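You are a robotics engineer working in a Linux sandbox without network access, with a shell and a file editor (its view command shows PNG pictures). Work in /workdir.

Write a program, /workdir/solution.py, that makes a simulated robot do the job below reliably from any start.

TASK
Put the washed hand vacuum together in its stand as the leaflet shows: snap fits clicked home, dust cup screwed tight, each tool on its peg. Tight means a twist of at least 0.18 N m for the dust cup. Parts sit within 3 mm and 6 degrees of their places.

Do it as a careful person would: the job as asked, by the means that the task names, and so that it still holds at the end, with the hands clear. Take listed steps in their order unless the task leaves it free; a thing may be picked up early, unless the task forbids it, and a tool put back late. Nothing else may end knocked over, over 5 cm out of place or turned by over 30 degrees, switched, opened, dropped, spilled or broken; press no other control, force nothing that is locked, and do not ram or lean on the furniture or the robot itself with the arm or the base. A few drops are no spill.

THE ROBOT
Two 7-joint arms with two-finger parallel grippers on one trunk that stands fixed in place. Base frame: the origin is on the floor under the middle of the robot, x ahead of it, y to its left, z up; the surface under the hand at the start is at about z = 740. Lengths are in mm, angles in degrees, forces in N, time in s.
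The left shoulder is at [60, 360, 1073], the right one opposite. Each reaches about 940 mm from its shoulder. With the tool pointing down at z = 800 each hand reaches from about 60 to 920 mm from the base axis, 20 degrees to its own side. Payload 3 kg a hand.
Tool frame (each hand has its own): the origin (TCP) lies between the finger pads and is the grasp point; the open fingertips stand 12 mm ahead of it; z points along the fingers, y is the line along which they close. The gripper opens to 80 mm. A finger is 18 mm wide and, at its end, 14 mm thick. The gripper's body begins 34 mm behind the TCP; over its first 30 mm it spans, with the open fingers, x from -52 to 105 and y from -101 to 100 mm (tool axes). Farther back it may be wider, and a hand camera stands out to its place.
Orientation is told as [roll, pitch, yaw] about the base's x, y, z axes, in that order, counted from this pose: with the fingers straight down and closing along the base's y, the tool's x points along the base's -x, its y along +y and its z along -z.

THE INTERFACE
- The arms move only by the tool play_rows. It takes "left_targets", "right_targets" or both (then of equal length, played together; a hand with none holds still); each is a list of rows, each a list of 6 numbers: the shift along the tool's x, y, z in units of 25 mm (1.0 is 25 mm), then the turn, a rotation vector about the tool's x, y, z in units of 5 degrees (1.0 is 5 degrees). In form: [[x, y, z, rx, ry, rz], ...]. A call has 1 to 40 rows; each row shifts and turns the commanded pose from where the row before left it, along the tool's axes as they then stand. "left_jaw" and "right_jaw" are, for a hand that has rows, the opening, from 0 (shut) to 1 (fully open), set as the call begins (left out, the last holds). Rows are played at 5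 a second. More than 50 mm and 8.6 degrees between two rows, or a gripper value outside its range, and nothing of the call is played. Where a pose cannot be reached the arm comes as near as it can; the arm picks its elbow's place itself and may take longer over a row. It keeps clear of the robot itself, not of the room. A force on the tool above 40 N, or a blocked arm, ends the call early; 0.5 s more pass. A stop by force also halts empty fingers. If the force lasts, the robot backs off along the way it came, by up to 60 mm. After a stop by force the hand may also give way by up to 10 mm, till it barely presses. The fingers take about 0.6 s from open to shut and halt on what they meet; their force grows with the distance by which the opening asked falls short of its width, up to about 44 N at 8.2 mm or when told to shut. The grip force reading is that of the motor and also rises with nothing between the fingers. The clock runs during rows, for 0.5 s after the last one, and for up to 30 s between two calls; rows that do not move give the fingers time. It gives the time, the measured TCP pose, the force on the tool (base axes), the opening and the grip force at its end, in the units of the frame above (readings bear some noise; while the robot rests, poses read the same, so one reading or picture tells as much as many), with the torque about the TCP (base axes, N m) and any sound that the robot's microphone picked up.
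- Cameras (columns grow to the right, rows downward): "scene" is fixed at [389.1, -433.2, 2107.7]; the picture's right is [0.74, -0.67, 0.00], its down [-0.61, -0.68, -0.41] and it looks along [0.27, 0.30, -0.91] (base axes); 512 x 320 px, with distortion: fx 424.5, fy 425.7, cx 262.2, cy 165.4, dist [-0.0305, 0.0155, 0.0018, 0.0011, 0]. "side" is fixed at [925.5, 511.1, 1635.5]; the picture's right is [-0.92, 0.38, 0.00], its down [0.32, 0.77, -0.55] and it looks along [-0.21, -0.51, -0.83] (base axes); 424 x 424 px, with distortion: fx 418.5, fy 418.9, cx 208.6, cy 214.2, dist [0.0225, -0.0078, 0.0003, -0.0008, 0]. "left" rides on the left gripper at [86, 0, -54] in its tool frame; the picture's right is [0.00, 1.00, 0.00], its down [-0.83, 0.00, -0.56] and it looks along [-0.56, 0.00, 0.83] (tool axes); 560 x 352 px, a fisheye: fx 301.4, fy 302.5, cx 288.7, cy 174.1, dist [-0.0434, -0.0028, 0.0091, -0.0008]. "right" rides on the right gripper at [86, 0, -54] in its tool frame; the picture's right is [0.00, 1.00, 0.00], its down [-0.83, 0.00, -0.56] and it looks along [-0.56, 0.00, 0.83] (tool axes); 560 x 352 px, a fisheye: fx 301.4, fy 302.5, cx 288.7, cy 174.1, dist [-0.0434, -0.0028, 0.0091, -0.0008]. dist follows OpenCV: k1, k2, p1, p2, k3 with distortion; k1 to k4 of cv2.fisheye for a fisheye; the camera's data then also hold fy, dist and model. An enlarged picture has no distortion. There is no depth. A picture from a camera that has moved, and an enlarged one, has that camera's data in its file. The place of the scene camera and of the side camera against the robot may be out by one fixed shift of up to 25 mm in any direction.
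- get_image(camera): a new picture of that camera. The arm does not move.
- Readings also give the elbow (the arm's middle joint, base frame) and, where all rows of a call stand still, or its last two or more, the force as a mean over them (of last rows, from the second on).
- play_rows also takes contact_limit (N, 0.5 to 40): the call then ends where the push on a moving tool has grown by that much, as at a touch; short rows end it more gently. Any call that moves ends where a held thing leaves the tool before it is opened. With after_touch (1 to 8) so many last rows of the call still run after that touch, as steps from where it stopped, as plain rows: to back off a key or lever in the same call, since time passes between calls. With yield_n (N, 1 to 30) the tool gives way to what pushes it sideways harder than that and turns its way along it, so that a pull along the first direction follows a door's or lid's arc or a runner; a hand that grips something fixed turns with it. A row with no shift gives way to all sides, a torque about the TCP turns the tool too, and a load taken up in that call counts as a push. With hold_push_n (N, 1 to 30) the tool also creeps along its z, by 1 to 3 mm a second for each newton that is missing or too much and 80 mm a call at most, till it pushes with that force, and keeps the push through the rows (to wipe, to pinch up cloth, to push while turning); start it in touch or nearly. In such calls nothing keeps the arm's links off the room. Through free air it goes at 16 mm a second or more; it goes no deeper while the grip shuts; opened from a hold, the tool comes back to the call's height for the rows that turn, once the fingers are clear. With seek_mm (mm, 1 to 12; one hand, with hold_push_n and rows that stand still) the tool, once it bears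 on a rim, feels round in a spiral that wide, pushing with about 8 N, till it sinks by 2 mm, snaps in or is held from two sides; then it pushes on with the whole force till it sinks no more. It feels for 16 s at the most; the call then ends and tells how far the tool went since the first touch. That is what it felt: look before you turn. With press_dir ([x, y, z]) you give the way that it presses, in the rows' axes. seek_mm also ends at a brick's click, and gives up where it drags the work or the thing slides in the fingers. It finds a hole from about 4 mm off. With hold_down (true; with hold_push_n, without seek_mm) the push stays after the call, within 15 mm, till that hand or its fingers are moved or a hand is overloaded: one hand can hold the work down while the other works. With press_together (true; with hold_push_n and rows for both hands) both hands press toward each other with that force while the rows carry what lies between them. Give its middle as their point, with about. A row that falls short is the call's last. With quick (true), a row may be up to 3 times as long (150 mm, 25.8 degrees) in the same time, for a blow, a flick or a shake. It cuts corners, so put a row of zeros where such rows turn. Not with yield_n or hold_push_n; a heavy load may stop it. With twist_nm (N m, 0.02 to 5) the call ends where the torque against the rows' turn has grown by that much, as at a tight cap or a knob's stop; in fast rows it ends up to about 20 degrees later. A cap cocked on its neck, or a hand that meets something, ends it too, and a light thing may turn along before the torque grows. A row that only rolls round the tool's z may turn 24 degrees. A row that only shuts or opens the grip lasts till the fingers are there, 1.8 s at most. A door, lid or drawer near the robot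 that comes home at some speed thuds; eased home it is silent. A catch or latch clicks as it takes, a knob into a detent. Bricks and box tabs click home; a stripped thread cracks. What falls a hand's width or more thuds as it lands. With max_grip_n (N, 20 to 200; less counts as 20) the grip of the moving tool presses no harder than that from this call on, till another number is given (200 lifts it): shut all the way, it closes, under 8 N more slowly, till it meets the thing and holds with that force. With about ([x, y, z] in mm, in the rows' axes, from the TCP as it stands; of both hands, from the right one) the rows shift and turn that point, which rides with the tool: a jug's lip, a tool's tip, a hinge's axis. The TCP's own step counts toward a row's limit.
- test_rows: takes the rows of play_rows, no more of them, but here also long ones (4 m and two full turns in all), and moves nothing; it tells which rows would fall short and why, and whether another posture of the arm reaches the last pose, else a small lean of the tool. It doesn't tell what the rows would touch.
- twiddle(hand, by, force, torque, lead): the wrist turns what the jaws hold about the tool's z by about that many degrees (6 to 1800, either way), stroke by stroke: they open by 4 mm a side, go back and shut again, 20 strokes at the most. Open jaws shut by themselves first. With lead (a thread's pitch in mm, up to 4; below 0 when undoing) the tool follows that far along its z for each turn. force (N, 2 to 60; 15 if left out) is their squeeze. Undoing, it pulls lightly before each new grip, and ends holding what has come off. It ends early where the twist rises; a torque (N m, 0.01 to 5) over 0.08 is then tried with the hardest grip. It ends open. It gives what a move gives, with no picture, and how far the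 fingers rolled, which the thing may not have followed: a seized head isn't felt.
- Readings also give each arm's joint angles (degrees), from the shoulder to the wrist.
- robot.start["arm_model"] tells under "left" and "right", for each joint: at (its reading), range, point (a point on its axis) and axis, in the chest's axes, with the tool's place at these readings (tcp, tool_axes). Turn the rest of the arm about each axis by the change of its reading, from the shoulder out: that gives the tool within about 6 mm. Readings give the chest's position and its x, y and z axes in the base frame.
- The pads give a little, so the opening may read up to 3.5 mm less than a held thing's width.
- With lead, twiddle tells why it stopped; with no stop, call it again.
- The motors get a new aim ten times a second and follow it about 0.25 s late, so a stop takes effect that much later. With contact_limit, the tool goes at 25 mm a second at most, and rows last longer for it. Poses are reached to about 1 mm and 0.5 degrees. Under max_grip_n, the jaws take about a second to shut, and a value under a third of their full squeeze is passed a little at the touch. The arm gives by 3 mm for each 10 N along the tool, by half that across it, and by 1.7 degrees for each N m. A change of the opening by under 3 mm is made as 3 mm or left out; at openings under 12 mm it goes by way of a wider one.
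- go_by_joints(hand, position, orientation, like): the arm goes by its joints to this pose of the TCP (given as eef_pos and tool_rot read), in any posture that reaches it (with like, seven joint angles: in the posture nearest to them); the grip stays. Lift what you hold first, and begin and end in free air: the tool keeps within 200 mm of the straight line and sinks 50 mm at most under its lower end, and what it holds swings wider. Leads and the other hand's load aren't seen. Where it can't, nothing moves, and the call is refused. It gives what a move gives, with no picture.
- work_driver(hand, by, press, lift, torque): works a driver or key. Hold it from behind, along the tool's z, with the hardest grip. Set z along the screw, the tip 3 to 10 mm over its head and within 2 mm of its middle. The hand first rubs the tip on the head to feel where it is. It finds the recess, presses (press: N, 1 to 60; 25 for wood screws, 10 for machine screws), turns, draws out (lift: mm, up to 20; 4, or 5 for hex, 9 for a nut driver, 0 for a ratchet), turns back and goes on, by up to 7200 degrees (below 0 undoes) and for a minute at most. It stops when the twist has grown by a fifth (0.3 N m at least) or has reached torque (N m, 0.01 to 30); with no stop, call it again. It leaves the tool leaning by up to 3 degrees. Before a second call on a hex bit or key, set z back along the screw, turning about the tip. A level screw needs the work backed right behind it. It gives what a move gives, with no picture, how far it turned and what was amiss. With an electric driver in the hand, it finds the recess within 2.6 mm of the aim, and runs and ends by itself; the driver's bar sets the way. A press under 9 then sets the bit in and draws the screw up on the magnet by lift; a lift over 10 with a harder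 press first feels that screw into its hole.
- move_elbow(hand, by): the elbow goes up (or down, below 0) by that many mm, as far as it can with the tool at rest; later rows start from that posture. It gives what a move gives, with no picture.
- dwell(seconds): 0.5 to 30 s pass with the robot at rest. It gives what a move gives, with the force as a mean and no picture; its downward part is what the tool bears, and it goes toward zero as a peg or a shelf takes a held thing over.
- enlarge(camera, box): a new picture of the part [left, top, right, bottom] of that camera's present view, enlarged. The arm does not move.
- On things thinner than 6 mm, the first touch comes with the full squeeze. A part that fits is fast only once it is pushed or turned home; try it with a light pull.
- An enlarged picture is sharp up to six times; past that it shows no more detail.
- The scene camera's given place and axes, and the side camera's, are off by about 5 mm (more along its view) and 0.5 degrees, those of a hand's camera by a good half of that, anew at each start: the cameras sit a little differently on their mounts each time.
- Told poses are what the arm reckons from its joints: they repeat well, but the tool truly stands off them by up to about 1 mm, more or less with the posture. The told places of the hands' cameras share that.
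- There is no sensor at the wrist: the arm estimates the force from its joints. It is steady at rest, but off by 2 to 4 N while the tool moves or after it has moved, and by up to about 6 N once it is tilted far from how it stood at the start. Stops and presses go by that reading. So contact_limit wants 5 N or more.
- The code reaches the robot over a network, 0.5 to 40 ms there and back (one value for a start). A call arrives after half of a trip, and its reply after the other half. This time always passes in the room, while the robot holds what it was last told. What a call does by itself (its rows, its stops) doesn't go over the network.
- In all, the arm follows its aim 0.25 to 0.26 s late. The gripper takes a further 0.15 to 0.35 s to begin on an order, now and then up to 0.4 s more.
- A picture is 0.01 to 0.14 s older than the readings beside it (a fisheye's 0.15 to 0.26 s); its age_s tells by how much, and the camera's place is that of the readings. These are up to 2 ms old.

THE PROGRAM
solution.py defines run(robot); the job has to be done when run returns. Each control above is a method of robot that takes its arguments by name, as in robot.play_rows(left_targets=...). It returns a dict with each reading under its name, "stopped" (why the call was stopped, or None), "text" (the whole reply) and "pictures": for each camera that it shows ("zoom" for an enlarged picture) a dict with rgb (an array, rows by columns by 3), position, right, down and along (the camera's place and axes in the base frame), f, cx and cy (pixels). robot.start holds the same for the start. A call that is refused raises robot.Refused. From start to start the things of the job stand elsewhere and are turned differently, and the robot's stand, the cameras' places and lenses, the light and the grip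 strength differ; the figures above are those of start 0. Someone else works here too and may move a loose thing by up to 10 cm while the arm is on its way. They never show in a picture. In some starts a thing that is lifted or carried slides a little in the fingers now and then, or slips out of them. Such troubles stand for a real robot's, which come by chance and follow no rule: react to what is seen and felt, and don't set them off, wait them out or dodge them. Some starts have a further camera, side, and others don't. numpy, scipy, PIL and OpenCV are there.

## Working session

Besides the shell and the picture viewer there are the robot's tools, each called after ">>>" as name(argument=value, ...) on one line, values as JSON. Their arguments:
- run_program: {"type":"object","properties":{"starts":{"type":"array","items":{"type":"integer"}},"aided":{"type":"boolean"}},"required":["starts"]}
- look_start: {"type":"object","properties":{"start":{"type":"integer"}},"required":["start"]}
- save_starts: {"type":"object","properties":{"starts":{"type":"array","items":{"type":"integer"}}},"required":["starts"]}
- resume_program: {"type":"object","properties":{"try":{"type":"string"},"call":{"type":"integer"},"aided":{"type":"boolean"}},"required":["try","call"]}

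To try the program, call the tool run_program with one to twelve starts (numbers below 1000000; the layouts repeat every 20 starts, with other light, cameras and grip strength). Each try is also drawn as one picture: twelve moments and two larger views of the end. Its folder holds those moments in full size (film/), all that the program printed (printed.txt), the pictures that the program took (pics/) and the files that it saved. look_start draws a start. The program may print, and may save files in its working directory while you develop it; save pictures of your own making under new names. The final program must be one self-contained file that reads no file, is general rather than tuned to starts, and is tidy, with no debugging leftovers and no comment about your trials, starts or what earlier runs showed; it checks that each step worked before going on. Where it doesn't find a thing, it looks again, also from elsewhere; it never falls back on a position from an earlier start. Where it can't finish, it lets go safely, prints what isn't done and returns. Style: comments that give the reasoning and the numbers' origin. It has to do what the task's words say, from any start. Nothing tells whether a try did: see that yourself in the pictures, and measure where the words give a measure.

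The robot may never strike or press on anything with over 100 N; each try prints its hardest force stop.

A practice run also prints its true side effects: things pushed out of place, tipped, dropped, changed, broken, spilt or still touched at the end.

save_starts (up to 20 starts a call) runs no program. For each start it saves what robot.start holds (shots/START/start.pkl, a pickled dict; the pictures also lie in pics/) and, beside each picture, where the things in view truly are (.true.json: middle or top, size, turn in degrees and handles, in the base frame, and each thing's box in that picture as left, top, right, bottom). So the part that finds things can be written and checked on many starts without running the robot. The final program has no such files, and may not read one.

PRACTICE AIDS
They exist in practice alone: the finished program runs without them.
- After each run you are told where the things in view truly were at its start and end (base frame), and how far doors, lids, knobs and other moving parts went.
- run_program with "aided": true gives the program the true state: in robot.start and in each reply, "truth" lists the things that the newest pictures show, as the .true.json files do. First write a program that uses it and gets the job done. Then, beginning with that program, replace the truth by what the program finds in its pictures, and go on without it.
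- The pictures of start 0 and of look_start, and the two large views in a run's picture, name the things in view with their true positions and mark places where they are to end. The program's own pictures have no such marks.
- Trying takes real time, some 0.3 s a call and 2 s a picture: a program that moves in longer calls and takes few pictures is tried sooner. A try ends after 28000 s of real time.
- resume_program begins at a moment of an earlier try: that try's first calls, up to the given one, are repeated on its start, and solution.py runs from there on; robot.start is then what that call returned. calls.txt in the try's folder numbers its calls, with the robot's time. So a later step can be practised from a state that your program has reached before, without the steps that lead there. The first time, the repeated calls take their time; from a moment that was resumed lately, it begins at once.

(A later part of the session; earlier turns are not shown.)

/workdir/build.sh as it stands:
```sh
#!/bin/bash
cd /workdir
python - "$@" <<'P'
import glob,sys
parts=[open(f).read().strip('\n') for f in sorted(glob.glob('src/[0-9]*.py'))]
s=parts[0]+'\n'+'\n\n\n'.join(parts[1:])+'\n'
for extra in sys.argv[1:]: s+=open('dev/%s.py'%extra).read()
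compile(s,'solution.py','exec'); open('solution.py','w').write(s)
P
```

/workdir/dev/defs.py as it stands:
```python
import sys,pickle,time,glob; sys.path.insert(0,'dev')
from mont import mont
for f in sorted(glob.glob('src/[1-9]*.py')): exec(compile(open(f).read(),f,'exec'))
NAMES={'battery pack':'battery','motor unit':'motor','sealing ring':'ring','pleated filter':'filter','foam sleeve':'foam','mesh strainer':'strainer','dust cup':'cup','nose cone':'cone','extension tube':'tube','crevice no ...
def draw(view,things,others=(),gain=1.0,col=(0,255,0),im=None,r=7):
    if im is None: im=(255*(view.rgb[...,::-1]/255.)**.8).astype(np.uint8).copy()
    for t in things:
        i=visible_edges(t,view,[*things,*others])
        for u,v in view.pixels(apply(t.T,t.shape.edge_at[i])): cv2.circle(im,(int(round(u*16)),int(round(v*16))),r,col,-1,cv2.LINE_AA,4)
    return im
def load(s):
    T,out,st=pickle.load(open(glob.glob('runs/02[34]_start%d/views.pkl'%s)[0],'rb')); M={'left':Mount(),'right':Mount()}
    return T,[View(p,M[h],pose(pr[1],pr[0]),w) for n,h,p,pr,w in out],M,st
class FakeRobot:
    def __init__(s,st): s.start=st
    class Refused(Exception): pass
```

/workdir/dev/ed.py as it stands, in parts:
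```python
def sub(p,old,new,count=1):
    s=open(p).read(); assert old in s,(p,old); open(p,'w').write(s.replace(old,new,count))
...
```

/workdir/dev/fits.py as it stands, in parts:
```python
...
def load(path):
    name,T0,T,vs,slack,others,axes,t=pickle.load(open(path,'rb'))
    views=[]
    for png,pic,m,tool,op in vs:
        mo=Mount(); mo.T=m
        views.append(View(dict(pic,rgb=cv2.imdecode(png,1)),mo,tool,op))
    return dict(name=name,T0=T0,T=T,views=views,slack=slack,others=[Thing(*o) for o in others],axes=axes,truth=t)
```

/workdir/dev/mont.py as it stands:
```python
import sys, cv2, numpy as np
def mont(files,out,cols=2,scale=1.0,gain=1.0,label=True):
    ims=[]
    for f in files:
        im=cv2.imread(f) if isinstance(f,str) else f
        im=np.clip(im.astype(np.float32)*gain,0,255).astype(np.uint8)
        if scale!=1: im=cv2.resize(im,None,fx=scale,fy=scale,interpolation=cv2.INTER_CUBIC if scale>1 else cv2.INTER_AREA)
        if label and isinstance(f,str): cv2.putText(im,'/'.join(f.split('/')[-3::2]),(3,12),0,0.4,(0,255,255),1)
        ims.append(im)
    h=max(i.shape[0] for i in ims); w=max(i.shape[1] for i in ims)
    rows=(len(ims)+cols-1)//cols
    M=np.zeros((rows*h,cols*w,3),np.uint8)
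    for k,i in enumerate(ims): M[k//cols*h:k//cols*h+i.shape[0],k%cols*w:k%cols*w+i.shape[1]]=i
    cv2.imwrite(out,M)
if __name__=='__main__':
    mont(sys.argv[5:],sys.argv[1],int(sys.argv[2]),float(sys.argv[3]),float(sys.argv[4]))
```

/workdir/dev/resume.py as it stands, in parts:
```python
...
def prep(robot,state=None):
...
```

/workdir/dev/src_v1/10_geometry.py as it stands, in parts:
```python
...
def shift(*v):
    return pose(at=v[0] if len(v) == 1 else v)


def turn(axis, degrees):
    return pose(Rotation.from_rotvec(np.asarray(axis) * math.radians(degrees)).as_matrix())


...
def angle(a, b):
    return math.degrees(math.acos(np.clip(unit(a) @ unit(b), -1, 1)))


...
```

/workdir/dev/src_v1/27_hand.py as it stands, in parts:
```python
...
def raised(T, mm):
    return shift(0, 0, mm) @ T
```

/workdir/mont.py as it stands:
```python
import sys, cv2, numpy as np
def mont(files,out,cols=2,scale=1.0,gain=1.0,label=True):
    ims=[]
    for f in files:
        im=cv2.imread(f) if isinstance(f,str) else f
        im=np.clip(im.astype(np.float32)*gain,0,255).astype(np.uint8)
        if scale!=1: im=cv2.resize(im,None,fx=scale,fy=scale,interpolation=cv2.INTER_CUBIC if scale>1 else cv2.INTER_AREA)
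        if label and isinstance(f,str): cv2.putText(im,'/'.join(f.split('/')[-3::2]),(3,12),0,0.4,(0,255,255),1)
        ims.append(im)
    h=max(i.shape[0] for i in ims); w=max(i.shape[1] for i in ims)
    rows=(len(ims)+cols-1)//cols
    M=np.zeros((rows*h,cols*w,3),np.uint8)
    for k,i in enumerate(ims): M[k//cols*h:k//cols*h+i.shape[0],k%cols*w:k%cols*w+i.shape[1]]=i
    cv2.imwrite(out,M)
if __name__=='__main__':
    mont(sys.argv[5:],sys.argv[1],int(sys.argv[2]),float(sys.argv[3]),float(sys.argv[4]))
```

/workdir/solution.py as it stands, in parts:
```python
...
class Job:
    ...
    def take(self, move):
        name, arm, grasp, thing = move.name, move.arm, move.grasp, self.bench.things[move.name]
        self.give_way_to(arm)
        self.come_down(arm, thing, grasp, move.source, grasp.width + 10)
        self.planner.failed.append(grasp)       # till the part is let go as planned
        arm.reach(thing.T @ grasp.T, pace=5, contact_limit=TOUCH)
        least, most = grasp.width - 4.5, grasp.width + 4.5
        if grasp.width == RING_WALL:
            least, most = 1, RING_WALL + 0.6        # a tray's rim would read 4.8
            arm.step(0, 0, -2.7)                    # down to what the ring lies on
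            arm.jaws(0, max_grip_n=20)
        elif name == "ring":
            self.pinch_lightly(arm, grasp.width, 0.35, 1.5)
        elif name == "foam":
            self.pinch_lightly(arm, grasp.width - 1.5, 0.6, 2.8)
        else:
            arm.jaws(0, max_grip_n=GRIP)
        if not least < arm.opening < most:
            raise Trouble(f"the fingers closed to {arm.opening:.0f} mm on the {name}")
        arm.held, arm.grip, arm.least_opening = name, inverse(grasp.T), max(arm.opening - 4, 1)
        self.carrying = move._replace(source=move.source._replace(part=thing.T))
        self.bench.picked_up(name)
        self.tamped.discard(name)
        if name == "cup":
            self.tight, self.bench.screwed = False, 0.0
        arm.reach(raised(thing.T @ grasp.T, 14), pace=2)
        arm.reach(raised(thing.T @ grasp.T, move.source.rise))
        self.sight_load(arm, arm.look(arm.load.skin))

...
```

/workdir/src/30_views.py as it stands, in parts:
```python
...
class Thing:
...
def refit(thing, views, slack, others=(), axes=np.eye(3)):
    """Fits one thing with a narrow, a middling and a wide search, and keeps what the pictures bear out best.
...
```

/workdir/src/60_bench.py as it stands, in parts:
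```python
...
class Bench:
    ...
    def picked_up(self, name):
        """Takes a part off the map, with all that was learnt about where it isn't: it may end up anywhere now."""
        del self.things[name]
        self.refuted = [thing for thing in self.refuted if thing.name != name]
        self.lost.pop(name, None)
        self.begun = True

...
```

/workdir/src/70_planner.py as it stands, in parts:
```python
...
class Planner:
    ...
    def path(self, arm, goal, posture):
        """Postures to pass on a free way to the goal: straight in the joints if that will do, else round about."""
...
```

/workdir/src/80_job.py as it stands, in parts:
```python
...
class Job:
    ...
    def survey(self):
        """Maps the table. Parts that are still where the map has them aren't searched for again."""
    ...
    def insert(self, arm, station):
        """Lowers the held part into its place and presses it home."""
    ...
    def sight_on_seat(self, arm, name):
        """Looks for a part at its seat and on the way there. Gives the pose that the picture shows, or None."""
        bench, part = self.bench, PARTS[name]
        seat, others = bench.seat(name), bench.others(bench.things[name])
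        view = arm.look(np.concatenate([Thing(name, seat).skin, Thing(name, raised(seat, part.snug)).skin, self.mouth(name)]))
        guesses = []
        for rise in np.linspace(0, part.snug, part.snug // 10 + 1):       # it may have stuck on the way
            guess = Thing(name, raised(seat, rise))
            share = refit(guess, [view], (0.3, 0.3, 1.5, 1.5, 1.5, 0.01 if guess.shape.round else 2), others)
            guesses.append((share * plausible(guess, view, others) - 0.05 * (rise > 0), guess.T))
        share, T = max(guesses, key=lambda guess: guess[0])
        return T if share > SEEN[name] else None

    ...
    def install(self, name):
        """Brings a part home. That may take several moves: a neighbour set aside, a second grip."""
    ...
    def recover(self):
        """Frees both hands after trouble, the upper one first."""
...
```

View /workdir/v/m.png

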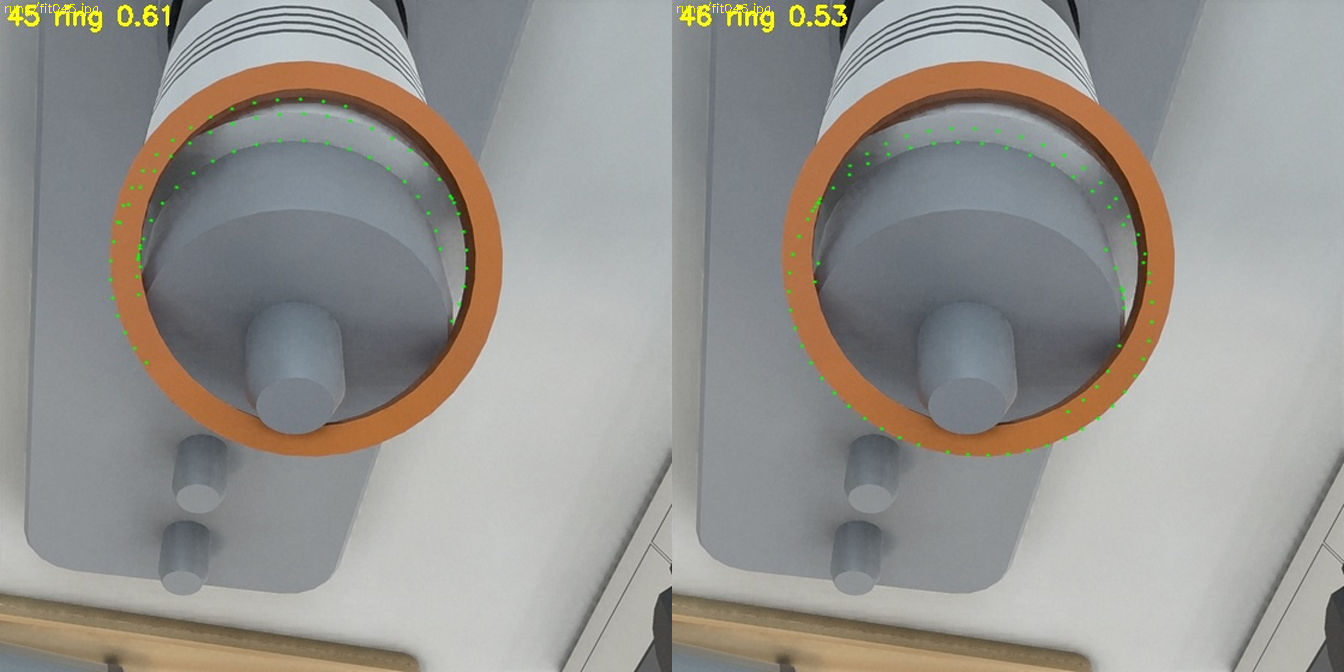

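```bash
cd /workdir && cat dev/r4.py dev/resume.py dev/exp.py; cat dev/fits.py
```

```text
import sys; sys.path.insert(0,'/workdir/dev')
from fits import *
for run in sorted(glob.glob('runs/05[034]_*')):
    for l in open(run+'/log.txt'):
        m=re.match(r'   fit (\d+) ring share ([\d.]+)',l)
        if not m or not 0.3<float(m[2])<0.75: continue
        name,T0,T,views,slack,others,axes,t=load('%s/fit%03d.pkl'%(run,int(m[1]))).values()
        if not t: continue
        th=Thing(name,T0)
        if np.linalg.norm(th.centre-t['centre'])>8 or len(views)>1: continue
        if slack[0]==1 and slack[1]==1: slack=resting_slack(th,1)
        t0=time.time(); s=refit(th,views,slack,others,axes)
        print(run[5:],m[1],m[2],'-> %.2f'%s,(th.centre-t['centre']).round(1),'tilt %.0f/%d'%(angle(th.axis,Z),t['tilt']),'%.1fs'%(time.time()-t0),slack[1])

import pickle as _pk2
def prep(robot,state=None):
    old=_pk2.load(open('/workdir/shots/9/start.pkl','rb'))
    st=dict(robot.start)
    for k in ('arm_model','chest axes','chest position'): st.setdefault(k,old[k])
    st['pictures']={h:robot.get_image(camera=h)['pictures'][h] for h in('left','right')}
    robot.start=st
    job=Job(robot)
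    if state:
        n,things,seated,mounts,tight=_pk2.load(open('/workdir/runs/'+state,'rb'))
        job.bench.things={k:Thing(*v) for k,v in things.items()}; job.bench.seated=list(seated); job.tight,job.bench.screwed,job.link.sounds=tight; job.bench.begun=bool(seated)
        for a,m in zip(job.arms,mounts): a.mount.T=m
    return job

def run(robot):
    job=prep(robot,'050_start2013/state0528.pkl'); arm=job.arms[0]
    k=[0]
    def pic(tag):
        v=arm.look(apply(arm.T,np.array([[x,y,12.] for x in(-30,30) for y in(-20,55)]))); k[0]+=1
        im=v.rgb[...,::-1].copy(); cv2.putText(im,tag,(5,55),0,1.2,(0,255,255),2); cv2.imwrite('e%02d.jpg'%k[0],im)
        print(tag,_r(arm.T[:3,3]),_r(arm.force),arm.opening,arm.reading('grip_force'),_truth.get('ring',{}).get('centre'),_truth.get('ring',{}).get('tilt'))
    arm.step(0,0,30); arm.jaws(14)
    yaw=heading((arm.T@DOWN)[:3,0]); arm.look()
    for lean,gap in ((0,0.5),(0,1.8),(0,3),(30,0.5),(30,1.8),(-40,0.5),(-40,2.5)):
        c=np.array(_truth['ring']['centre']); c[2]=746
        x,_,z=apply(turn(Y,abs(lean)),np.array([9,0,PAD-12]))
        g=shift(0,-22.8,0)@grasp_at('ring',lean,gap-z,0,2-x).T
        T=shift(c)@turn(Z,yaw)@g
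        arm.reach(raised(T,20)); print(arm.line(T,pace=4,contact_limit=8))
        arm.jaws(0,max_grip_n=20); print('  shut',_r(arm.force),arm.opening,arm.reading('grip_force'))
        print(arm.step(0,0,15,pace=2)); pic('lean %d gap %.1f'%(lean,gap))
        arm.line(T,pace=3,contact_limit=8); arm.jaws(14); arm.step(0,0,20); arm.look()
import sys,pickle,glob,re
sys.path.insert(0,'/workdir/dev')
from defs import *
def load(path):
    name,T0,T,vs,slack,others,axes,t=pickle.load(open(path,'rb'))
    views=[]
    for png,pic,m,tool,op in vs:
        mo=Mount(); mo.T=m
        views.append(View(dict(pic,rgb=cv2.imdecode(png,1)),mo,tool,op))
    return dict(name=name,T0=T0,T=T,views=views,slack=slack,others=[Thing(*o) for o in others],axes=axes,truth=t)
```

```bash
cd /workdir && export OMP_NUM_THREADS=1 OPENBLAS_NUM_THREADS=1; sed -n 1,119p src/30_views.py; cat dev/defs.py
```

```text
# ======================================================================================
# Pictures, and fitting shapes to their edges
# ======================================================================================

SIGHT = 410.0       # farther off, a pixel of a plain view covers well over a millimetre, and the view is slanted
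# The share of its edges that a thing must show in an enlarged view. Most parts show 0.55 to 0.9, and chance
# edges give up to 0.35. The soft parts have few and strong edges; the stand has many faint ones.
SEEN = defaultdict(lambda: 0.45, ring=0.55, foam=0.55, stand=0.3)


class Thing:
    def __init__(self, name, T, squeeze=0):
        self.name, self.shape, self.T = name, oval(name, squeeze) if squeeze else SHAPES[name], T

    @property
    def centre(self):
        return apply(self.T, self.shape.middle)

    @property
    def axis(self):
        return self.T[:3, 2]

    @property
    def skin(self):
        return apply(self.T, self.shape.skin)

    @property
    def foot(self):
        return apply(self.T, self.shape.edge_at)[:, 2].min()

    def distance(self, points):
        return self.shape.distance(apply(inverse(self.T), points))

    def end_for_end(self):
        """The thing the other way round, with its body in about the same place."""
        if abs(self.axis[2]) > 0.99:
            return Thing(self.name, self.T @ about(turn(X, 180), self.shape.middle))
        if all(abs(rest[2, 2] - self.axis[2]) > 0.2 for rest in self.shape.rests()):      # it is propped on something
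            return Thing(self.name, self.T @ about(turn(X, 180), self.shape.belly))
        return Thing(self.name, about(turn(Z, 180), apply(self.T, self.shape.belly)) @ self.T)


class Mount:
    """What is learnt about a hand camera."""

    def __init__(self):
        self.T = np.eye(4)      # how far it truly sits off its told place
        self.whites = []        # how the table has looked in its pictures


class View:
    """A picture from a hand camera, with the pose and the opening of that hand."""

    def __init__(self, picture, mount, tool, opening):
        self.picture, self.mount, self.tool, self.opening = picture, mount, tool, opening
        u, _, v = np.linalg.svd(np.c_[picture["right"], picture["down"], picture["along"]])
        self.told = pose(u @ v, picture["position"])
        self.rgb = np.asarray(picture["rgb"])
        self.kept = {}

    @property
    def T(self):
        return self.told @ self.mount.T

    @property
    def eye(self):
        return self.T[:3, 3]

    def pixels(self, points):
        p = self.picture
        x, y, z = np.moveaxis(apply(inverse(self.T).astype(points.dtype), points), -1, 0)
        if p.get("model") == "fisheye":
            r = np.hypot(x, y) + 1e-6
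            theta = np.minimum(np.arctan2(r, z), 1.4)
            k, t2 = [float(v) for v in p["dist"]], theta * theta
            s = theta * (1 + t2 * (k[0] + t2 * (k[1] + t2 * (k[2] + t2 * k[3])))) / r
        else:
            s = 1 / np.maximum(z, 1e-3)
        return np.stack([p["f"] * x * s + p["cx"], p.get("fy", p["f"]) * y * s + p["cy"]], -1)

    def within(self, uv, border=3):
        rows, cols = self.rgb.shape[:2]
        u, v = uv[..., 0], uv[..., 1]
        return (u > border) & (u < cols - 1 - border) & (v > border) & (v < rows - 1 - border)

    def behind_hand(self, points):
        """Which points the hand's own fingers and body hide, with 1.5 mm to spare."""
        back = inverse(self.tool)
        eye = apply(back, self.eye)
        ray = apply(back, points) - eye
        ray[np.abs(ray) < 1e-6] = 1e-6
        hidden = np.zeros(len(points), bool)
        for low, high in np.concatenate([finger_boxes(self.opening), BODY_BOXES[:1]]):
            a, b = (low - 1.5 - eye) / ray, (high + 1.5 - eye) / ray
            enter, leave = np.minimum(a, b).max(1), np.maximum(a, b).min(1)
            hidden |= (enter < leave) & (enter < 1) & (leave > 0)
        return hidden

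    def shows(self, points, others=()):
        seen = self.within(self.pixels(points)) & ~self.behind_hand(points)
        for other in others:
            back = inverse(other.T)
            seen[seen] = ~other.shape.blocks(apply(back, points[seen]), apply(back, self.eye))
        return seen

    def tones(self, uv, blur):
        """The picture at these places, on a scale that lifts the dark tones, so that black parts keep their edges."""
        if blur not in self.kept:
            self.kept[blur] = cv2.GaussianBlur(1e4 * np.log(self.rgb.astype(np.float32) + 40), (0, 0), blur).astype(np.uint16)
        return cv2.remap(self.kept[blur], uv.astype(np.float32), None, cv2.INTER_LINEAR,
                         borderMode=cv2.BORDER_REPLICATE) / np.float32(100)

    def paints(self):
        """For each paint, how well (0 to 100) each pixel matches it."""
        if "paints" not in self.kept:
            red, green, blue = np.moveaxis(np.log(cv2.GaussianBlur(self.rgb.astype(np.float32), (0, 0), 1) + 10), 2, 0)
            cues = np.dstack([(red + green + blue) / 3, red - green, blue - green])
            if self.picture.get("model") == "fisheye":      # an enlarged view may show no table; it goes by the plain ones
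                spots = np.dstack(np.meshgrid(*(np.arange(*span, 15.0) for span in WORK_AREA), TABLE_Z)).reshape(-1, 3)
import sys,pickle,time,glob; sys.path.insert(0,'dev')
from mont import mont
for f in sorted(glob.glob('src/[1-9]*.py')): exec(compile(open(f).read(),f,'exec'))
NAMES={'battery pack':'battery','motor unit':'motor','sealing ring':'ring','pleated filter':'filter','foam sleeve':'foam','mesh strainer':'strainer','dust cup':'cup','nose cone':'cone','extension tube':'tube','crevice nozzle':'crevice','dusting brush':'brush','mattress nozzle':'mattress','vacuum stand':'stand','vacuum parts tray':'tray','nozzle tray':'tray'}
def draw(view,things,others=(),gain=1.0,col=(0,255,0),im=None,r=7):
    if im is None: im=(255*(view.rgb[...,::-1]/255.)**.8).astype(np.uint8).copy()
    for t in things:
        i=visible_edges(t,view,[*things,*others])
        for u,v in view.pixels(apply(t.T,t.shape.edge_at[i])): cv2.circle(im,(int(round(u*16)),int(round(v*16))),r,col,-1,cv2.LINE_AA,4)
    return im
def load(s):
    T,out,st=pickle.load(open(glob.glob('runs/02[34]_start%d/views.pkl'%s)[0],'rb')); M={'left':Mount(),'right':Mount()}
    return T,[View(p,M[h],pose(pr[1],pr[0]),w) for n,h,p,pr,w in out],M,st
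class FakeRobot:
    def __init__(s,st): s.start=st
    class Refused(Exception): pass
```

```bash
cd /workdir && export OMP_NUM_THREADS=1 OPENBLAS_NUM_THREADS=1; cat > dev/r5.py <<'E'
import sys; sys.path.insert(0,'/workdir/dev')
from fits import *
name,T0,T,views,slack,others,axes,t=load('runs/055_start2019/fit045.pkl').values()
for d in range(0,360,45):
    th=Thing('ring',T0@turn(Z,d)@shift(8,0,6)@turn(Y,35)); c=th.centre
    t0=time.time(); s=refit(th,views,slack,others,axes)
    print(d,c.round(0),'%.2f'%s,(th.centre-t['centre']).round(1),'tilt %.0f'%angle(th.axis,Z),'%.1fs'%(time.time()-t0))
E
python dev/r5.py; grep -n ">> survey" -B3 runs/055_start2019/log.txt | sed -n 1,20p | cut -c1-150
```

```text
0 [728. 107. 881.] 0.51 [  1.7 -19.4 -10.8] tilt 28 0.7s
45 [735. 110. 881.] 0.41 [  5.5 -16.5  -9.4] tilt 33 0.7s
90 [738. 117. 881.] 0.47 [ 7.2 -9.2 -5.8] tilt 22 0.7s
135 [735. 123. 881.] 0.56 [ 3.4 -3.7 -8. ] tilt 27 0.7s
180 [728. 126. 881.] 0.91 [0.5 0.9 0.3] tilt 42 0.1s
225 [722. 123. 881.] 0.58 [-2.6 -1.7 -4.5] tilt 47 0.7s
270 [719. 117. 881.] 0.46 [-5.9 -9.2 -9. ] tilt 43 0.7s
315 [722. 110. 881.] 0.59 [ -3.1 -14.   -7.6] tilt 27 0.7s
1:>> survey cpu 1
--
150-127 go_b l n0 [570.9, 432.1, 1029.5] [1.8, 2.1, -39.9] F [-1.5, -0.9, -0.4] Tz 0.08 w 66.6 0.0 
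151-128 go_b l n0 [419.7, 420.1, 1060.1] [0.1, -0.1, 0.3] F [-0.5, -1.8, 0.0] Tz -0.05 w 66.6 0.0 
152-129 play l n3 [420.0, 420.2, 1060.1] [0.1, 0.0, 0.1] F [-0.4, -1.6, 0.2] Tz -0.08 w 66.6 0.1 
153:>> survey cpu 55
--
316-265 go_b l n0 [548.6, 362.2, 1071.3] [1.5, -0.1, -5.1] F [0.3, -1.2, -0.6] Tz -0.04 w 10.0 0.0 
317-266 go_b l n0 [419.9, 420.8, 1059.9] [0.1, 0.0, -0.2] F [-0.3, -0.2, 0.2] Tz 0.05 w 10.0 0.1 
318-267 play l n3 [420.2, 420.4, 1059.8] [0.2, 0.1, -0.3] F [-0.8, 0.6, -0.3] Tz 0.03 w 10.0 0.1 
319:>> survey cpu 79
--
756-627 go_b l n0 [545.5, 354.5, 1069.5] [-3.1, -2.2, -1.4] F [0.1, -0.9, 0.4] Tz -0.05 w 45.0 0.0 
757-628 go_b l n0 [420.1, 420.2, 1059.5] [0.0, 0.0, 0.2] F [0.7, -0.9, 1.5] Tz 0.11 w 45.0 0.1 
758-629 play l n3 [420.1, 420.2, 1059.5] [0.0, 0.0, 0.1] F [0.7, -1.0, 1.6] Tz 0.1 w 45.0 0.0 
759:>> survey cpu 126
--
906-771 go_b r n0 [533.0, -406.4, 1050.2] [-2.9, 6.4, 53.4] F [0.3, 2.0, -0.1] Tz 0.07 w 80.0 0.0 
907-772 go_b r n0 [420.1, -419.2, 1059.8] [-0.1, -0.2, 0.0] F [-1.4, 1.8, -1.1] Tz 0.12 w 80.0 0.1 
908-773 play r n3 [420.2, -419.2, 1059.8] [-0.1, -0.2, 0.2] F [-1.5, 1.7, -0.9] Tz 0.1 w 80.0 0.1 
```

```bash
cd /workdir && cat dev/ed.py && python - <<'E'
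import sys; sys.path.insert(0,'dev')
from ed import *
sub(J,'''        guesses = []
        for rise in np.linspace(0, part.snug, part.snug // 10 + 1):       # it may have stuck on the way
            guess = Thing(name, raised(seat, rise))
''','''        guesses, poses = [], [raised(seat, rise) for rise in np.linspace(0, part.snug, part.snug // 10 + 1)]
        if name == "ring" and name in bench.lost:       # it may have fallen so that it hangs askew over the neck's edge
            poses += [seat @ turn(Z, degrees) @ shift(8, 0, 6) @ turn(Y, 35) for degrees in range(0, 360, 30)]
        for T in poses:
            guess = Thing(name, T)
''')
sub(J,'''- 0.05 * (rise > 0), guess.T))''','''- 0.05 * (T is not poses[0]), guess.T))''')
sub(J,'''"""Looks for a part at its seat and on the way there. Gives the pose that the picture shows, or None."""''','''"""Looks for a part at its seat and where it may have stuck on the way. Gives the pose that the picture shows, or None."""''')
E
cat > dev/exp.py <<'E'

def run(robot):
    job=prep(robot,'055_start2019/state0229.pkl')
    job.bench.picked_up('ring'); job.bench.lost['ring']=np.array([728.,129,955])
    for k in range(3):
        try:
            job.survey()
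            if 'ring' not in job.bench.seated: job.install('ring')
            print('RING SEATED'); return
        except Trouble as e:
            print(e); job.recover()
E
./build.sh debug resume exp
```

```text
def sub(p,old,new,count=1):
    s=open(p).read(); assert old in s,(p,old); open(p,'w').write(s.replace(old,new,count))
def between(p,a,b,new):
    s=open(p).read(); i=s.index(a); j=s.index(b,i) if b else len(s); open(p,'w').write(s[:i]+new+s[j:])
J='src/80_job.py'; B='src/60_bench.py'; P='src/70_planner.py'; A='src/50_arm.py'; V='src/30_views.py'; F='src/35_finder.py'
```

>>> resume_program(try="055_start2019", call=267, aided=true)

```text
start 2019: the program ran to its end; ended at 674 s after 129 calls; force stops 0; side effects: none; picture: runs/056_start2019/film.png
truly, at the start (base frame, mm): battery pack middle [788.0, 380.0, 780.0], turned 0.0 degrees; sealing ring middle [703.0, 270.0, 760.0], turned -90.0 degrees; foam sleeve middle [640.0, 408.0, 764.0], turned 8.0 degrees; mesh strainer middle [630.0, 313.0, 768.0], turned 103.0 degrees; extension tube middle [674.0, -290.0, 796.0], turned -120.0 degrees; crevice nozzle middle [731.0, -273.0, 788.0], turned -134.0 degrees; dusting brush middle [625.0, -367.0, 772.0], turned 15.0 degrees; mattress nozzle middle [613.0, -302.0, 775.0], turned -121.0 degrees; motor unit middle [714.0, 370.0, 770.0], turned 108.0 degrees; pleated filter middle [773.0, 278.0, 758.0], turned 163.0 degrees; dust cup middle [674.0, -203.0, 770.0], turned -68.0 degrees; nose cone middle [787.0, -335.0, 765.0], turned -94.0 degrees; vacuum parts tray middle [703.0, 320.0, 751.0], turned -90.0 degrees; vacuum stand middle [728.0, 20.0, 763.0], turned -90.0 degrees
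truly, at the end (base frame, mm): battery pack middle [728.0, 115.0, 794.0], turned -30.0 degrees; sealing ring middle [728.0, 115.0, 876.0], turned 165.0 degrees; foam sleeve middle [640.0, 408.0, 764.0], turned 8.0 degrees; mesh strainer middle [630.0, 313.0, 768.0], turned 103.0 degrees; extension tube middle [674.0, -290.0, 796.0], turned -120.0 degrees; crevice nozzle middle [731.0, -273.0, 788.0], turned -134.0 degrees; dusting brush middle [625.0, -367.0, 772.0], turned 15.0 degrees; mattress nozzle middle [613.0, -302.0, 775.0], turned -121.0 degrees; motor unit middle [728.0, 115.0, 859.0], turned 22.0 degrees; pleated filter middle [772.0, 275.0, 758.0], turned -106.0 degrees; dust cup middle [674.0, -203.0, 770.0], turned -68.0 degrees; nose cone middle [787.0, -335.0, 765.0], turned -94.0 degrees; vacuum stand middle [728.0, 20.0, 763.0], turned -90.0 degrees; vacuum parts tray middle [703.0, 320.0, 751.0], turned -90.0 degrees; vacuum leaflet middle [993.0, 34.0, 873.0], turned -87.0 degrees; nozzle tray middle [705.0, -280.0, 745.0], turned -94.0 degrees
RING SEATED
```

```bash
cd /workdir && grep -v " n[0-9]* " runs/056_start2019/log.txt | awk '!/fit/ || $5>0.62' | grep -v "  map " | cut -c1-170 | head -50
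```

```text
>> survey cpu 1
>> search cpu 11
>> secure ring cpu 28
   fit 9 ring share 0.91 at [728.3, 125.8, 883.3] tilt 41.8 moved [-0.1, -0.3, 2.2] 6.8 deg | truth [728.0, 125.0, 883.0] 41 err [0.3, 0.8, 0.3]
   fit 10 ring share 0.80 at [727.8, 125.2, 883.3] tilt 32.5 moved [4.0, 0.4, 2.2] 2.6 deg | truth [728.0, 125.0, 883.0] 41 err [-0.2, 0.2, 0.3]
   fit 15 ring share 0.69 at [728.3, 120.1, 865.9] tilt 7.4 moved [-0.1, 3.5, -9.7] 7.3 deg | truth [728.0, 125.0, 883.0] 41 err [0.3, -4.9, -17.1]
   fit 23 ring share 0.87 at [728.3, 126.0, 883.0] tilt 40.9 moved [-0.1, -0.1, 1.9] 5.8 deg | truth [728.0, 125.0, 883.0] 41 err [0.3, 1.0, -0.0]
>> tamp ring cpu 45
>> press left ring cpu 45
   fit 36 ring share 0.70 at [731.7, 124.6, 876.5] tilt 38.6 moved [-1.4, -0.2, -4.6] 17.3 deg | truth [728.0, 125.0, 883.0] 42 err [3.7, -0.4, -6.5]
   fit 37 ring share 0.94 at [728.0, 125.5, 883.3] tilt 41.5 moved [-0.5, -0.6, 2.2] 6.5 deg | truth [728.0, 125.0, 883.0] 42 err [-0.0, 0.5, 0.3]
   fit 50 ring share 0.76 at [728.6, 124.0, 882.1] tilt 40.3 moved [-4.6, -0.8, 1.0] 14.7 deg | truth [728.0, 125.0, 883.0] 42 err [0.6, -1.0, -0.9]
   fit 51 ring share 0.85 at [728.6, 125.0, 883.2] tilt 41.7 moved [0.2, -1.1, 2.1] 6.7 deg | truth [728.0, 125.0, 883.0] 42 err [0.6, -0.0, 0.2]
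>> tamp ring cpu 61
>> press left ring cpu 61
   fit 64 ring share 0.70 at [731.7, 124.2, 876.8] tilt 38.4 moved [-1.4, -0.6, -4.2] 17.9 deg | truth [728.0, 125.0, 883.0] 42 err [3.7, -0.8, -6.2]
   fit 65 ring share 0.93 at [728.2, 125.0, 883.3] tilt 41.5 moved [-0.2, -1.1, 2.2] 6.5 deg | truth [728.0, 125.0, 883.0] 42 err [0.2, -0.0, 0.3]
   fit 71 ring share 0.72 at [728.6, 115.7, 872.1] tilt 4.1 moved [0.2, -0.9, -3.5] 4.0 deg | truth [728.0, 125.0, 883.0] 42 err [0.6, -9.3, -10.9]
   fit 78 ring share 0.90 at [728.8, 124.8, 882.9] tilt 41.5 moved [-4.3, -0.0, 1.8] 23.9 deg | truth [728.0, 125.0, 883.0] 42 err [0.8, -0.2, -0.1]
   fit 79 ring share 0.91 at [728.7, 125.1, 883.3] tilt 41.7 moved [0.2, -1.0, 2.2] 6.6 deg | truth [728.0, 125.0, 883.0] 42 err [0.7, 0.1, 0.3]
   fit 80 ring share 0.90 at [728.7, 125.0, 883.2] tilt 41.9 moved [5.0, 0.2, 2.1] 24.3 deg | truth [728.0, 125.0, 883.0] 42 err [0.7, 0.0, 0.2]
>> check_seated cpu 78
>> search cpu 78
>> install ring cpu 78
   fit 85 ring share 0.89 at [728.7, 125.0, 883.3] tilt 41.8 moved [-0.0, -0.0, -0.0] 0.3 deg | truth [728.0, 125.0, 883.0] 42 err [0.7, 0.0, 0.3]
>> take ring cost 1.3 rise 48 72 grasp [0.0, 0.0, 5.5, 0.0, 0.0, -1.0] cpu 79
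   fit 86 ring share 0.89 at [728.2, 125.4, 883.4] tilt 41.3 moved [-0.4, 0.4, 0.1] 0.6 deg | truth [728.0, 125.0, 883.0] 42 err [0.2, 0.4, 0.4]
   fit 87 ring share 0.93 at [728.3, 125.6, 883.4] tilt 41.4 moved [0.0, 0.1, 0.0] 0.2 deg | truth [728.0, 125.0, 883.0] 42 err [0.3, 0.6, 0.4]
   fit 88 ring share 0.90 at [728.2, 125.5, 883.5] tilt 41.4 moved [-0.0, -0.1, 0.0] 0.1 deg | truth [728.0, 125.0, 883.0] 42 err [0.2, 0.5, 0.5]
   fit 89 ring share 0.81 at [728.0, 125.1, 931.1] tilt 41.0 moved [0.1, -0.6, -0.2] 0.3 deg | truth [728.0, 125.0, 930.0] 41 err [0.0, 0.1, 1.1]
>> insert left cpu 80
   fit 90 ring share 0.87 at [728.9, 116.6, 957.8] tilt 0.1 moved [0.3, -0.5, -0.0] 0.0 deg | truth [729.0, 117.0, 957.0] 0 err [-0.1, -0.4, 0.8]
   fit 91 motor share 0.68 at [728.0, 115.7, 859.1] tilt 0.1 moved [-0.4, -1.0, 0.1] 0.0 deg | truth [728.0, 115.0, 859.0] 0 err [0.0, 0.7, 0.1]
   fit 92 ring share 0.87 at [728.1, 115.4, 909.2] tilt 0.1 moved [0.2, 0.2, 0.1] 0.1 deg | truth [728.0, 115.0, 908.0] 0 err [0.1, 0.4, 1.2]
   fit 93 motor share 0.70 at [727.8, 115.6, 859.7] tilt 0.1 moved [-0.2, -0.1, 0.6] 0.0 deg | truth [728.0, 115.0, 859.0] 0 err [-0.2, 0.6, 0.7]
   fit 94 ring share 0.93 at [727.6, 115.5, 886.7] tilt 0.4 moved [-0.1, 0.1, 0.0] 0.3 deg | truth [728.0, 115.0, 886.0] 0 err [-0.4, 0.5, 0.7]
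>> secure ring left cpu 80
   fit 95 ring share 0.91 at [727.8, 115.7, 875.8] tilt 0.4 moved [-0.0, 0.1, -0.4] 0.4 deg | truth [728.0, 115.0, 876.0] 0 err [-0.2, 0.7, -0.2]
```

```bash
cd /workdir && python - <<'E'
import sys; sys.path.insert(0,'dev')
from ed import *
sub(J,"# a tray's rim would read 4.8","# wider than that is a tray's 5 mm rim")
E
./build.sh; awk 'length>130{print FILENAME": "FNR": "length}' src/*.py; python -m pyflakes solution.py 2>/dev/null; cat src/10_geometry.py src/27_hand.py; sed -n 1,108p src/35_finder.py
```

```text
src/30_views.py: 127: 133
src/30_views.py: 226: 140
src/60_bench.py: 67: 134
src/70_planner.py: 150: 133
src/70_planner.py: 182: 135
src/70_planner.py: 266: 135
src/70_planner.py: 275: 134
src/80_job.py: 19: 136
src/80_job.py: 454: 131
import copy
import functools
import itertools
import math
from collections import Counter, defaultdict, namedtuple

import cv2
import numpy as np
from scipy.ndimage import minimum_filter
from scipy.spatial.transform import Rotation


class Trouble(Exception):
    """A step didn't go as it should. The job then looks round afresh and tries again."""


# ======================================================================================
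# Poses: 4 x 4 matrices, lengths in mm, angles in degrees
# ======================================================================================

X, Y, Z = np.eye(3)


def unit(v):
    return v / np.maximum(np.linalg.norm(v, axis=-1, keepdims=True), 1e-9)


def pose(axes=np.eye(3), at=(0, 0, 0)):
    T = np.eye(4)
    T[:3, :3], T[:3, 3] = axes, at
    return T


def shift(*v):
    return pose(at=v[0] if len(v) == 1 else v)


def turn(axis, degrees):
    return pose(Rotation.from_rotvec(np.asarray(axis) * math.radians(degrees)).as_matrix())


def inverse(T):
    return pose(T[:3, :3].T, -T[:3, :3].T @ T[:3, 3])


def apply(T, points):
    return points @ T[:3, :3].T + T[:3, 3]


def about(T, centre):
    """The motion T, its turn taken round `centre`."""
    return shift(centre) @ T @ shift(-np.asarray(centre))


def nudge(step):
    """A small motion from six numbers: a shift in mm, then a rotation vector in radians."""
    return pose(Rotation.from_rotvec(step[3:]).as_matrix(), step[:3])


def rotvec(axes):
    return Rotation.from_matrix(axes).as_rotvec()


def angle(a, b):
    return math.degrees(math.acos(np.clip(unit(a) @ unit(b), -1, 1)))


def heading(v):
    return math.degrees(math.atan2(v[1], v[0]))


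def apart(A, B):
    """Distance and angle between two poses."""
    return (np.linalg.norm(A[:3, 3] - B[:3, 3]),
            math.degrees(np.linalg.norm(rotvec(A[:3, :3].T @ B[:3, :3]))))


def between(A, B, share):
    return pose(A[:3, :3] @ Rotation.from_rotvec(share * rotvec(A[:3, :3].T @ B[:3, :3])).as_matrix(),
                A[:3, 3] + share * (B[:3, 3] - A[:3, 3]))


# ======================================================================================
# The hand's own shape, in its tool frame
# ======================================================================================

DOWN = pose(np.diag([-1.0, 1.0, -1.0]))     # the tool at roll, pitch and yaw zero
PAD = 6.0               # parts are pinched this far ahead of the TCP, so the fingertips overhang by 6 mm only
CAMERA = np.array([86.0, 0, -54])
MOUNT_SLACK = np.array([3, 3, 5, 0.006, 0.006, 0.006])      # a hand camera's told error: mm, then radians

# Boxes as [low corner, high corner]: the palm, a bracket, the camera and its rod.
BODY_BOXES = np.array([[[-22, -101, -108], [22, 101, -34]], [[-52, -17, -82], [-22, 17, -44]],
                       [[72, -15, -82], [110, 15, -44]], [[22, -8, -98], [80, 8, -64]]], float)
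# One finger from its pad's face outward: it grows wider and thicker toward the palm.
FINGER_BOXES = np.array([[[-9, 0, -6.5], [9, 14, 12]], [[-10.5, 3, -22], [10.5, 22, -6.5]],
                         [[-13, 3, -34], [13, 27, -22]]], float)
# Balls as (x, y, z, radius) for the wrist. The arms are mirror images, so its bump is on both sides here.
WRIST_BALLS = np.array([[0, 0, -125, 48], [-38, 38, -128, 36], [-38, -38, -128, 36], [0, 0, -170, 52], [0, 0, -215, 52]])


def finger_boxes(opening):
    one = FINGER_BOXES + (0, opening / 2, 0)
    return np.concatenate([one, np.sort(one * (1, -1, 1), axis=1)])


def box_balls(boxes, spacing, margin):
    """Small balls all over the boxes' faces; their radius is the distance to keep."""
    balls = []
    for low, high in boxes:
        marks = [np.linspace(a, b, math.ceil((b - a) / spacing) + 1) for a, b in zip(low, high)]
        grid = np.stack(np.meshgrid(*marks), -1).reshape(-1, 3)
        faces = grid[np.any(np.isclose(grid, low) | np.isclose(grid, high), 1)]
        balls.append(np.c_[faces, np.full(len(faces), margin)])
    return np.concatenate(balls)


@functools.lru_cache(maxsize=None)
def hand_balls(opening):
    """The whole hand. Parts are known to about 1 mm; the body, far from the pinch, gets more room."""
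    return np.concatenate([box_balls(finger_boxes(opening), 6, 1.2), box_balls(BODY_BOXES, 11, 5),
                           WRIST_BALLS + (0, 0, 0, 5)])


def placed(balls, poses):
    """Balls given in the tool frame, at each of the tool's poses."""
    centres = balls[:, :3] @ poses[:, :3, :3].transpose(0, 2, 1) + poses[:, None, :3, 3]
    return np.concatenate([centres, np.broadcast_to(balls[:, 3:], (*centres.shape[:2], 1))], 2)


def gaps(balls, others):
    """The room between each of the balls and each of the others."""
    return np.linalg.norm(balls[..., None, :3] - others[:, :3], axis=-1) - balls[..., 3:] - others[:, 3]


def raised(T, mm):
    return shift(0, 0, mm) @ T


# ======================================================================================
# Finding things anywhere on the table
# ======================================================================================

class Plan:
    """A view redrawn as if its camera looked straight down.

    In such a picture, moving a thing over the table shifts each of its points in proportion, so a
    whole grid of places can be tried at once. Its layers hold the evidence (below zero: against) for
    edges in 8 directions and for each paint; where the view shows nothing they are zero.
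    """
    HALF = 420      # mm round the spot under the camera; farther out the view is too slanted

    def __init__(self, view, step):
        self.view, self.eye, self.cell = view, view.eye, step / 3
        marks = np.arange(-self.HALF, self.HALF, self.cell)
        self.size = len(marks)
        spots = np.dstack(np.broadcast_arrays(self.eye[0] + marks[:, None], self.eye[1] + marks, TABLE_Z)).astype(np.float32)
        uv = view.pixels(spots).astype(np.float32)
        shown = view.shows(spots[::3, ::3].reshape(-1, 3)).reshape(spots[::3, ::3].shape[:2])
        shown = cv2.erode(cv2.resize(shown.astype(np.uint8), uv.shape[:2]), np.ones((5, 5)), borderValue=0)
        dx, dy = np.gradient(view.tones(uv, 1.0 if self.cell < 2 else 2.0), axis=(0, 1))
        xx, xy, yy = ((a * b).mean(2) for a, b in ((dx, dx), (dx, dy), (dy, dy)))
        # Strong edges saturate, and a step counts for less where there are steps all round it.
        level = xx + yy + cv2.GaussianBlur(xx + yy, (0, 0), 3) / 2 + 1.5 ** 2
        self.layers = np.zeros((8 + len(PAINTS), self.size, self.size), np.int8)
        for k, direction in enumerate(np.arange(8) * np.pi / 8):      # of the edge; the step runs across it
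            across = (yy - xx) * math.cos(2 * direction) - 2 * xy * math.sin(2 * direction)
            match = np.maximum(across, 0) ** 3 / (xx + yy + 1e-3) ** 2 / level
            self.layers[k] = 150 * cv2.GaussianBlur(cv2.dilate(match, np.ones((3, 3))), (0, 0), 0.8) - 45
        for k, paint in enumerate(view.paints(), 8):
            self.layers[k] = cv2.remap(paint, uv, None, cv2.INTER_NEAREST) - 55
        self.layers *= shown > 0

    def evidence(self, shape, T, offsets):
        """How well the shape fits at T, moved by each of the offsets in x (rows) and in y (columns)."""
        edges, skin = shape.sketch(apply(inverse(T), self.eye) - shape.middle)
        sight = apply(T, np.concatenate([shape.edge_at[edges], shape.skin[skin]])) - self.eye
        tangent = shape.tangent[edges] @ T[:3, :3].T
        along = tangent[:, :2] - sight[:len(edges), :2] * (tangent[:, 2] / sight[:len(edges), 2])[:, None]
        layer = np.concatenate([np.round(np.arctan2(along[:, 1], along[:, 0]) * 8 / np.pi).astype(int) % 8,
                                8 + shape.skin_paint[skin]])
        zoom = ((TABLE_Z - self.eye[2]) / self.cell / sight[:, 2])[:, None, None]
        index = np.clip((sight[:, :2, None] + offsets) * zoom + self.HALF / self.cell + 0.5, 0, self.size - 1).astype(np.int32)
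        rows = (layer[:, None].astype(np.int32) * self.size + index[:, 0]) * self.size
        return self.layers.take(rows[:, :, None] + index[:, 1, None, :]).sum(0, dtype=np.int32) / (100 * len(layer))


def surface_under(spots, supports):
    """Height of the table, of a tray's floor or of the stand's plate under these spots."""
    height = np.full(spots.shape[:-1], TABLE_Z, float)
    for support in supports:
        inside = support.distance(np.concatenate([spots[..., :2], np.full((*height.shape, 1), TABLE_Z + 3)], -1)) < 0
        height[inside] = TABLE_Z + FLOORS[support.name]
    return height


def all_headings(shape, rests, step):
    """The rests at headings so close that the thing's ends are never out by much more than `step`."""
    poses = []
    for rest in rests:
        upright = abs(rest[2, 2]) > 0.999
        reach = shape.radius if upright else shape.bound
        count = 1 if upright and shape.round else 2 * math.ceil(math.pi * reach / (2.6 * step))
        poses += [turn(Z, 360 * k / count) @ rest for k in range(count)]
    return poses


def in_work_area(spots):
    low, high = np.transpose(WORK_AREA)
    return np.all((spots[..., :2] > low) & (spots[..., :2] < high), -1)


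def candidates(name, poses, plans, count, supports=(), possible=in_work_area):
    """The likeliest places of a thing, from trying each of the poses on a grid over the table."""
    shape, step = SHAPES[name], 3 * plans[0].cell
    offsets = step * (np.arange(18) - 8.5)
    found = []
    for x, y in itertools.product(*(np.arange(low + 9 * step, high + 9 * step, 18 * step) for low, high in IN_REACH)):
        middle = np.array([x, y, TABLE_Z + 30.0])
        near = [p for p in plans if np.hypot(*(middle - p.eye)[:2]) < Plan.HALF - 80
                and p.view.within(p.view.pixels(middle), -30)]
        spots = np.dstack(np.broadcast_arrays(x + offsets[:, None], y + offsets))
        floor = surface_under(spots, supports)
        allowed = possible(np.dstack([spots, floor]))
        levels = [(z, allowed & (floor == z)) for z in np.unique(floor[allowed])]
        if name == "ring":
            levels += [(z + BOSS_SEAT, there) for z, there in levels]
        for (z, there), T in itertools.product(levels if near else (), poses):
            score = sum(p.evidence(shape, shift(x, y, z) @ T, offsets) for p in near) / math.sqrt(len(near)) - 9 * ~there
            best = np.unravel_index(np.argmax(score), score.shape)
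            found.append((score[best], Thing(name, shift(*spots[best], z) @ T)))
    kept = []
    for _, thing in sorted(found, key=lambda item: -item[0]):
        if all(np.linalg.norm(thing.centre - k.centre) > 4 * step or apart(thing.T, k.T)[1] > 50 for k in kept):
            kept.append(thing)
        if len(kept) == count:
            break
    return kept


def best_views(thing, views, count=4):
    """The nearest views that show the thing."""
    showing = [v for v in views if v.shows(thing.skin[:40]).mean() > (0.6 if thing.name in PARTS else 0.2)
               and np.linalg.norm(v.eye - thing.centre) < SIGHT + thing.shape.bound]
    return sorted(showing, key=lambda v: np.linalg.norm(v.eye - thing.centre))[:count]
```

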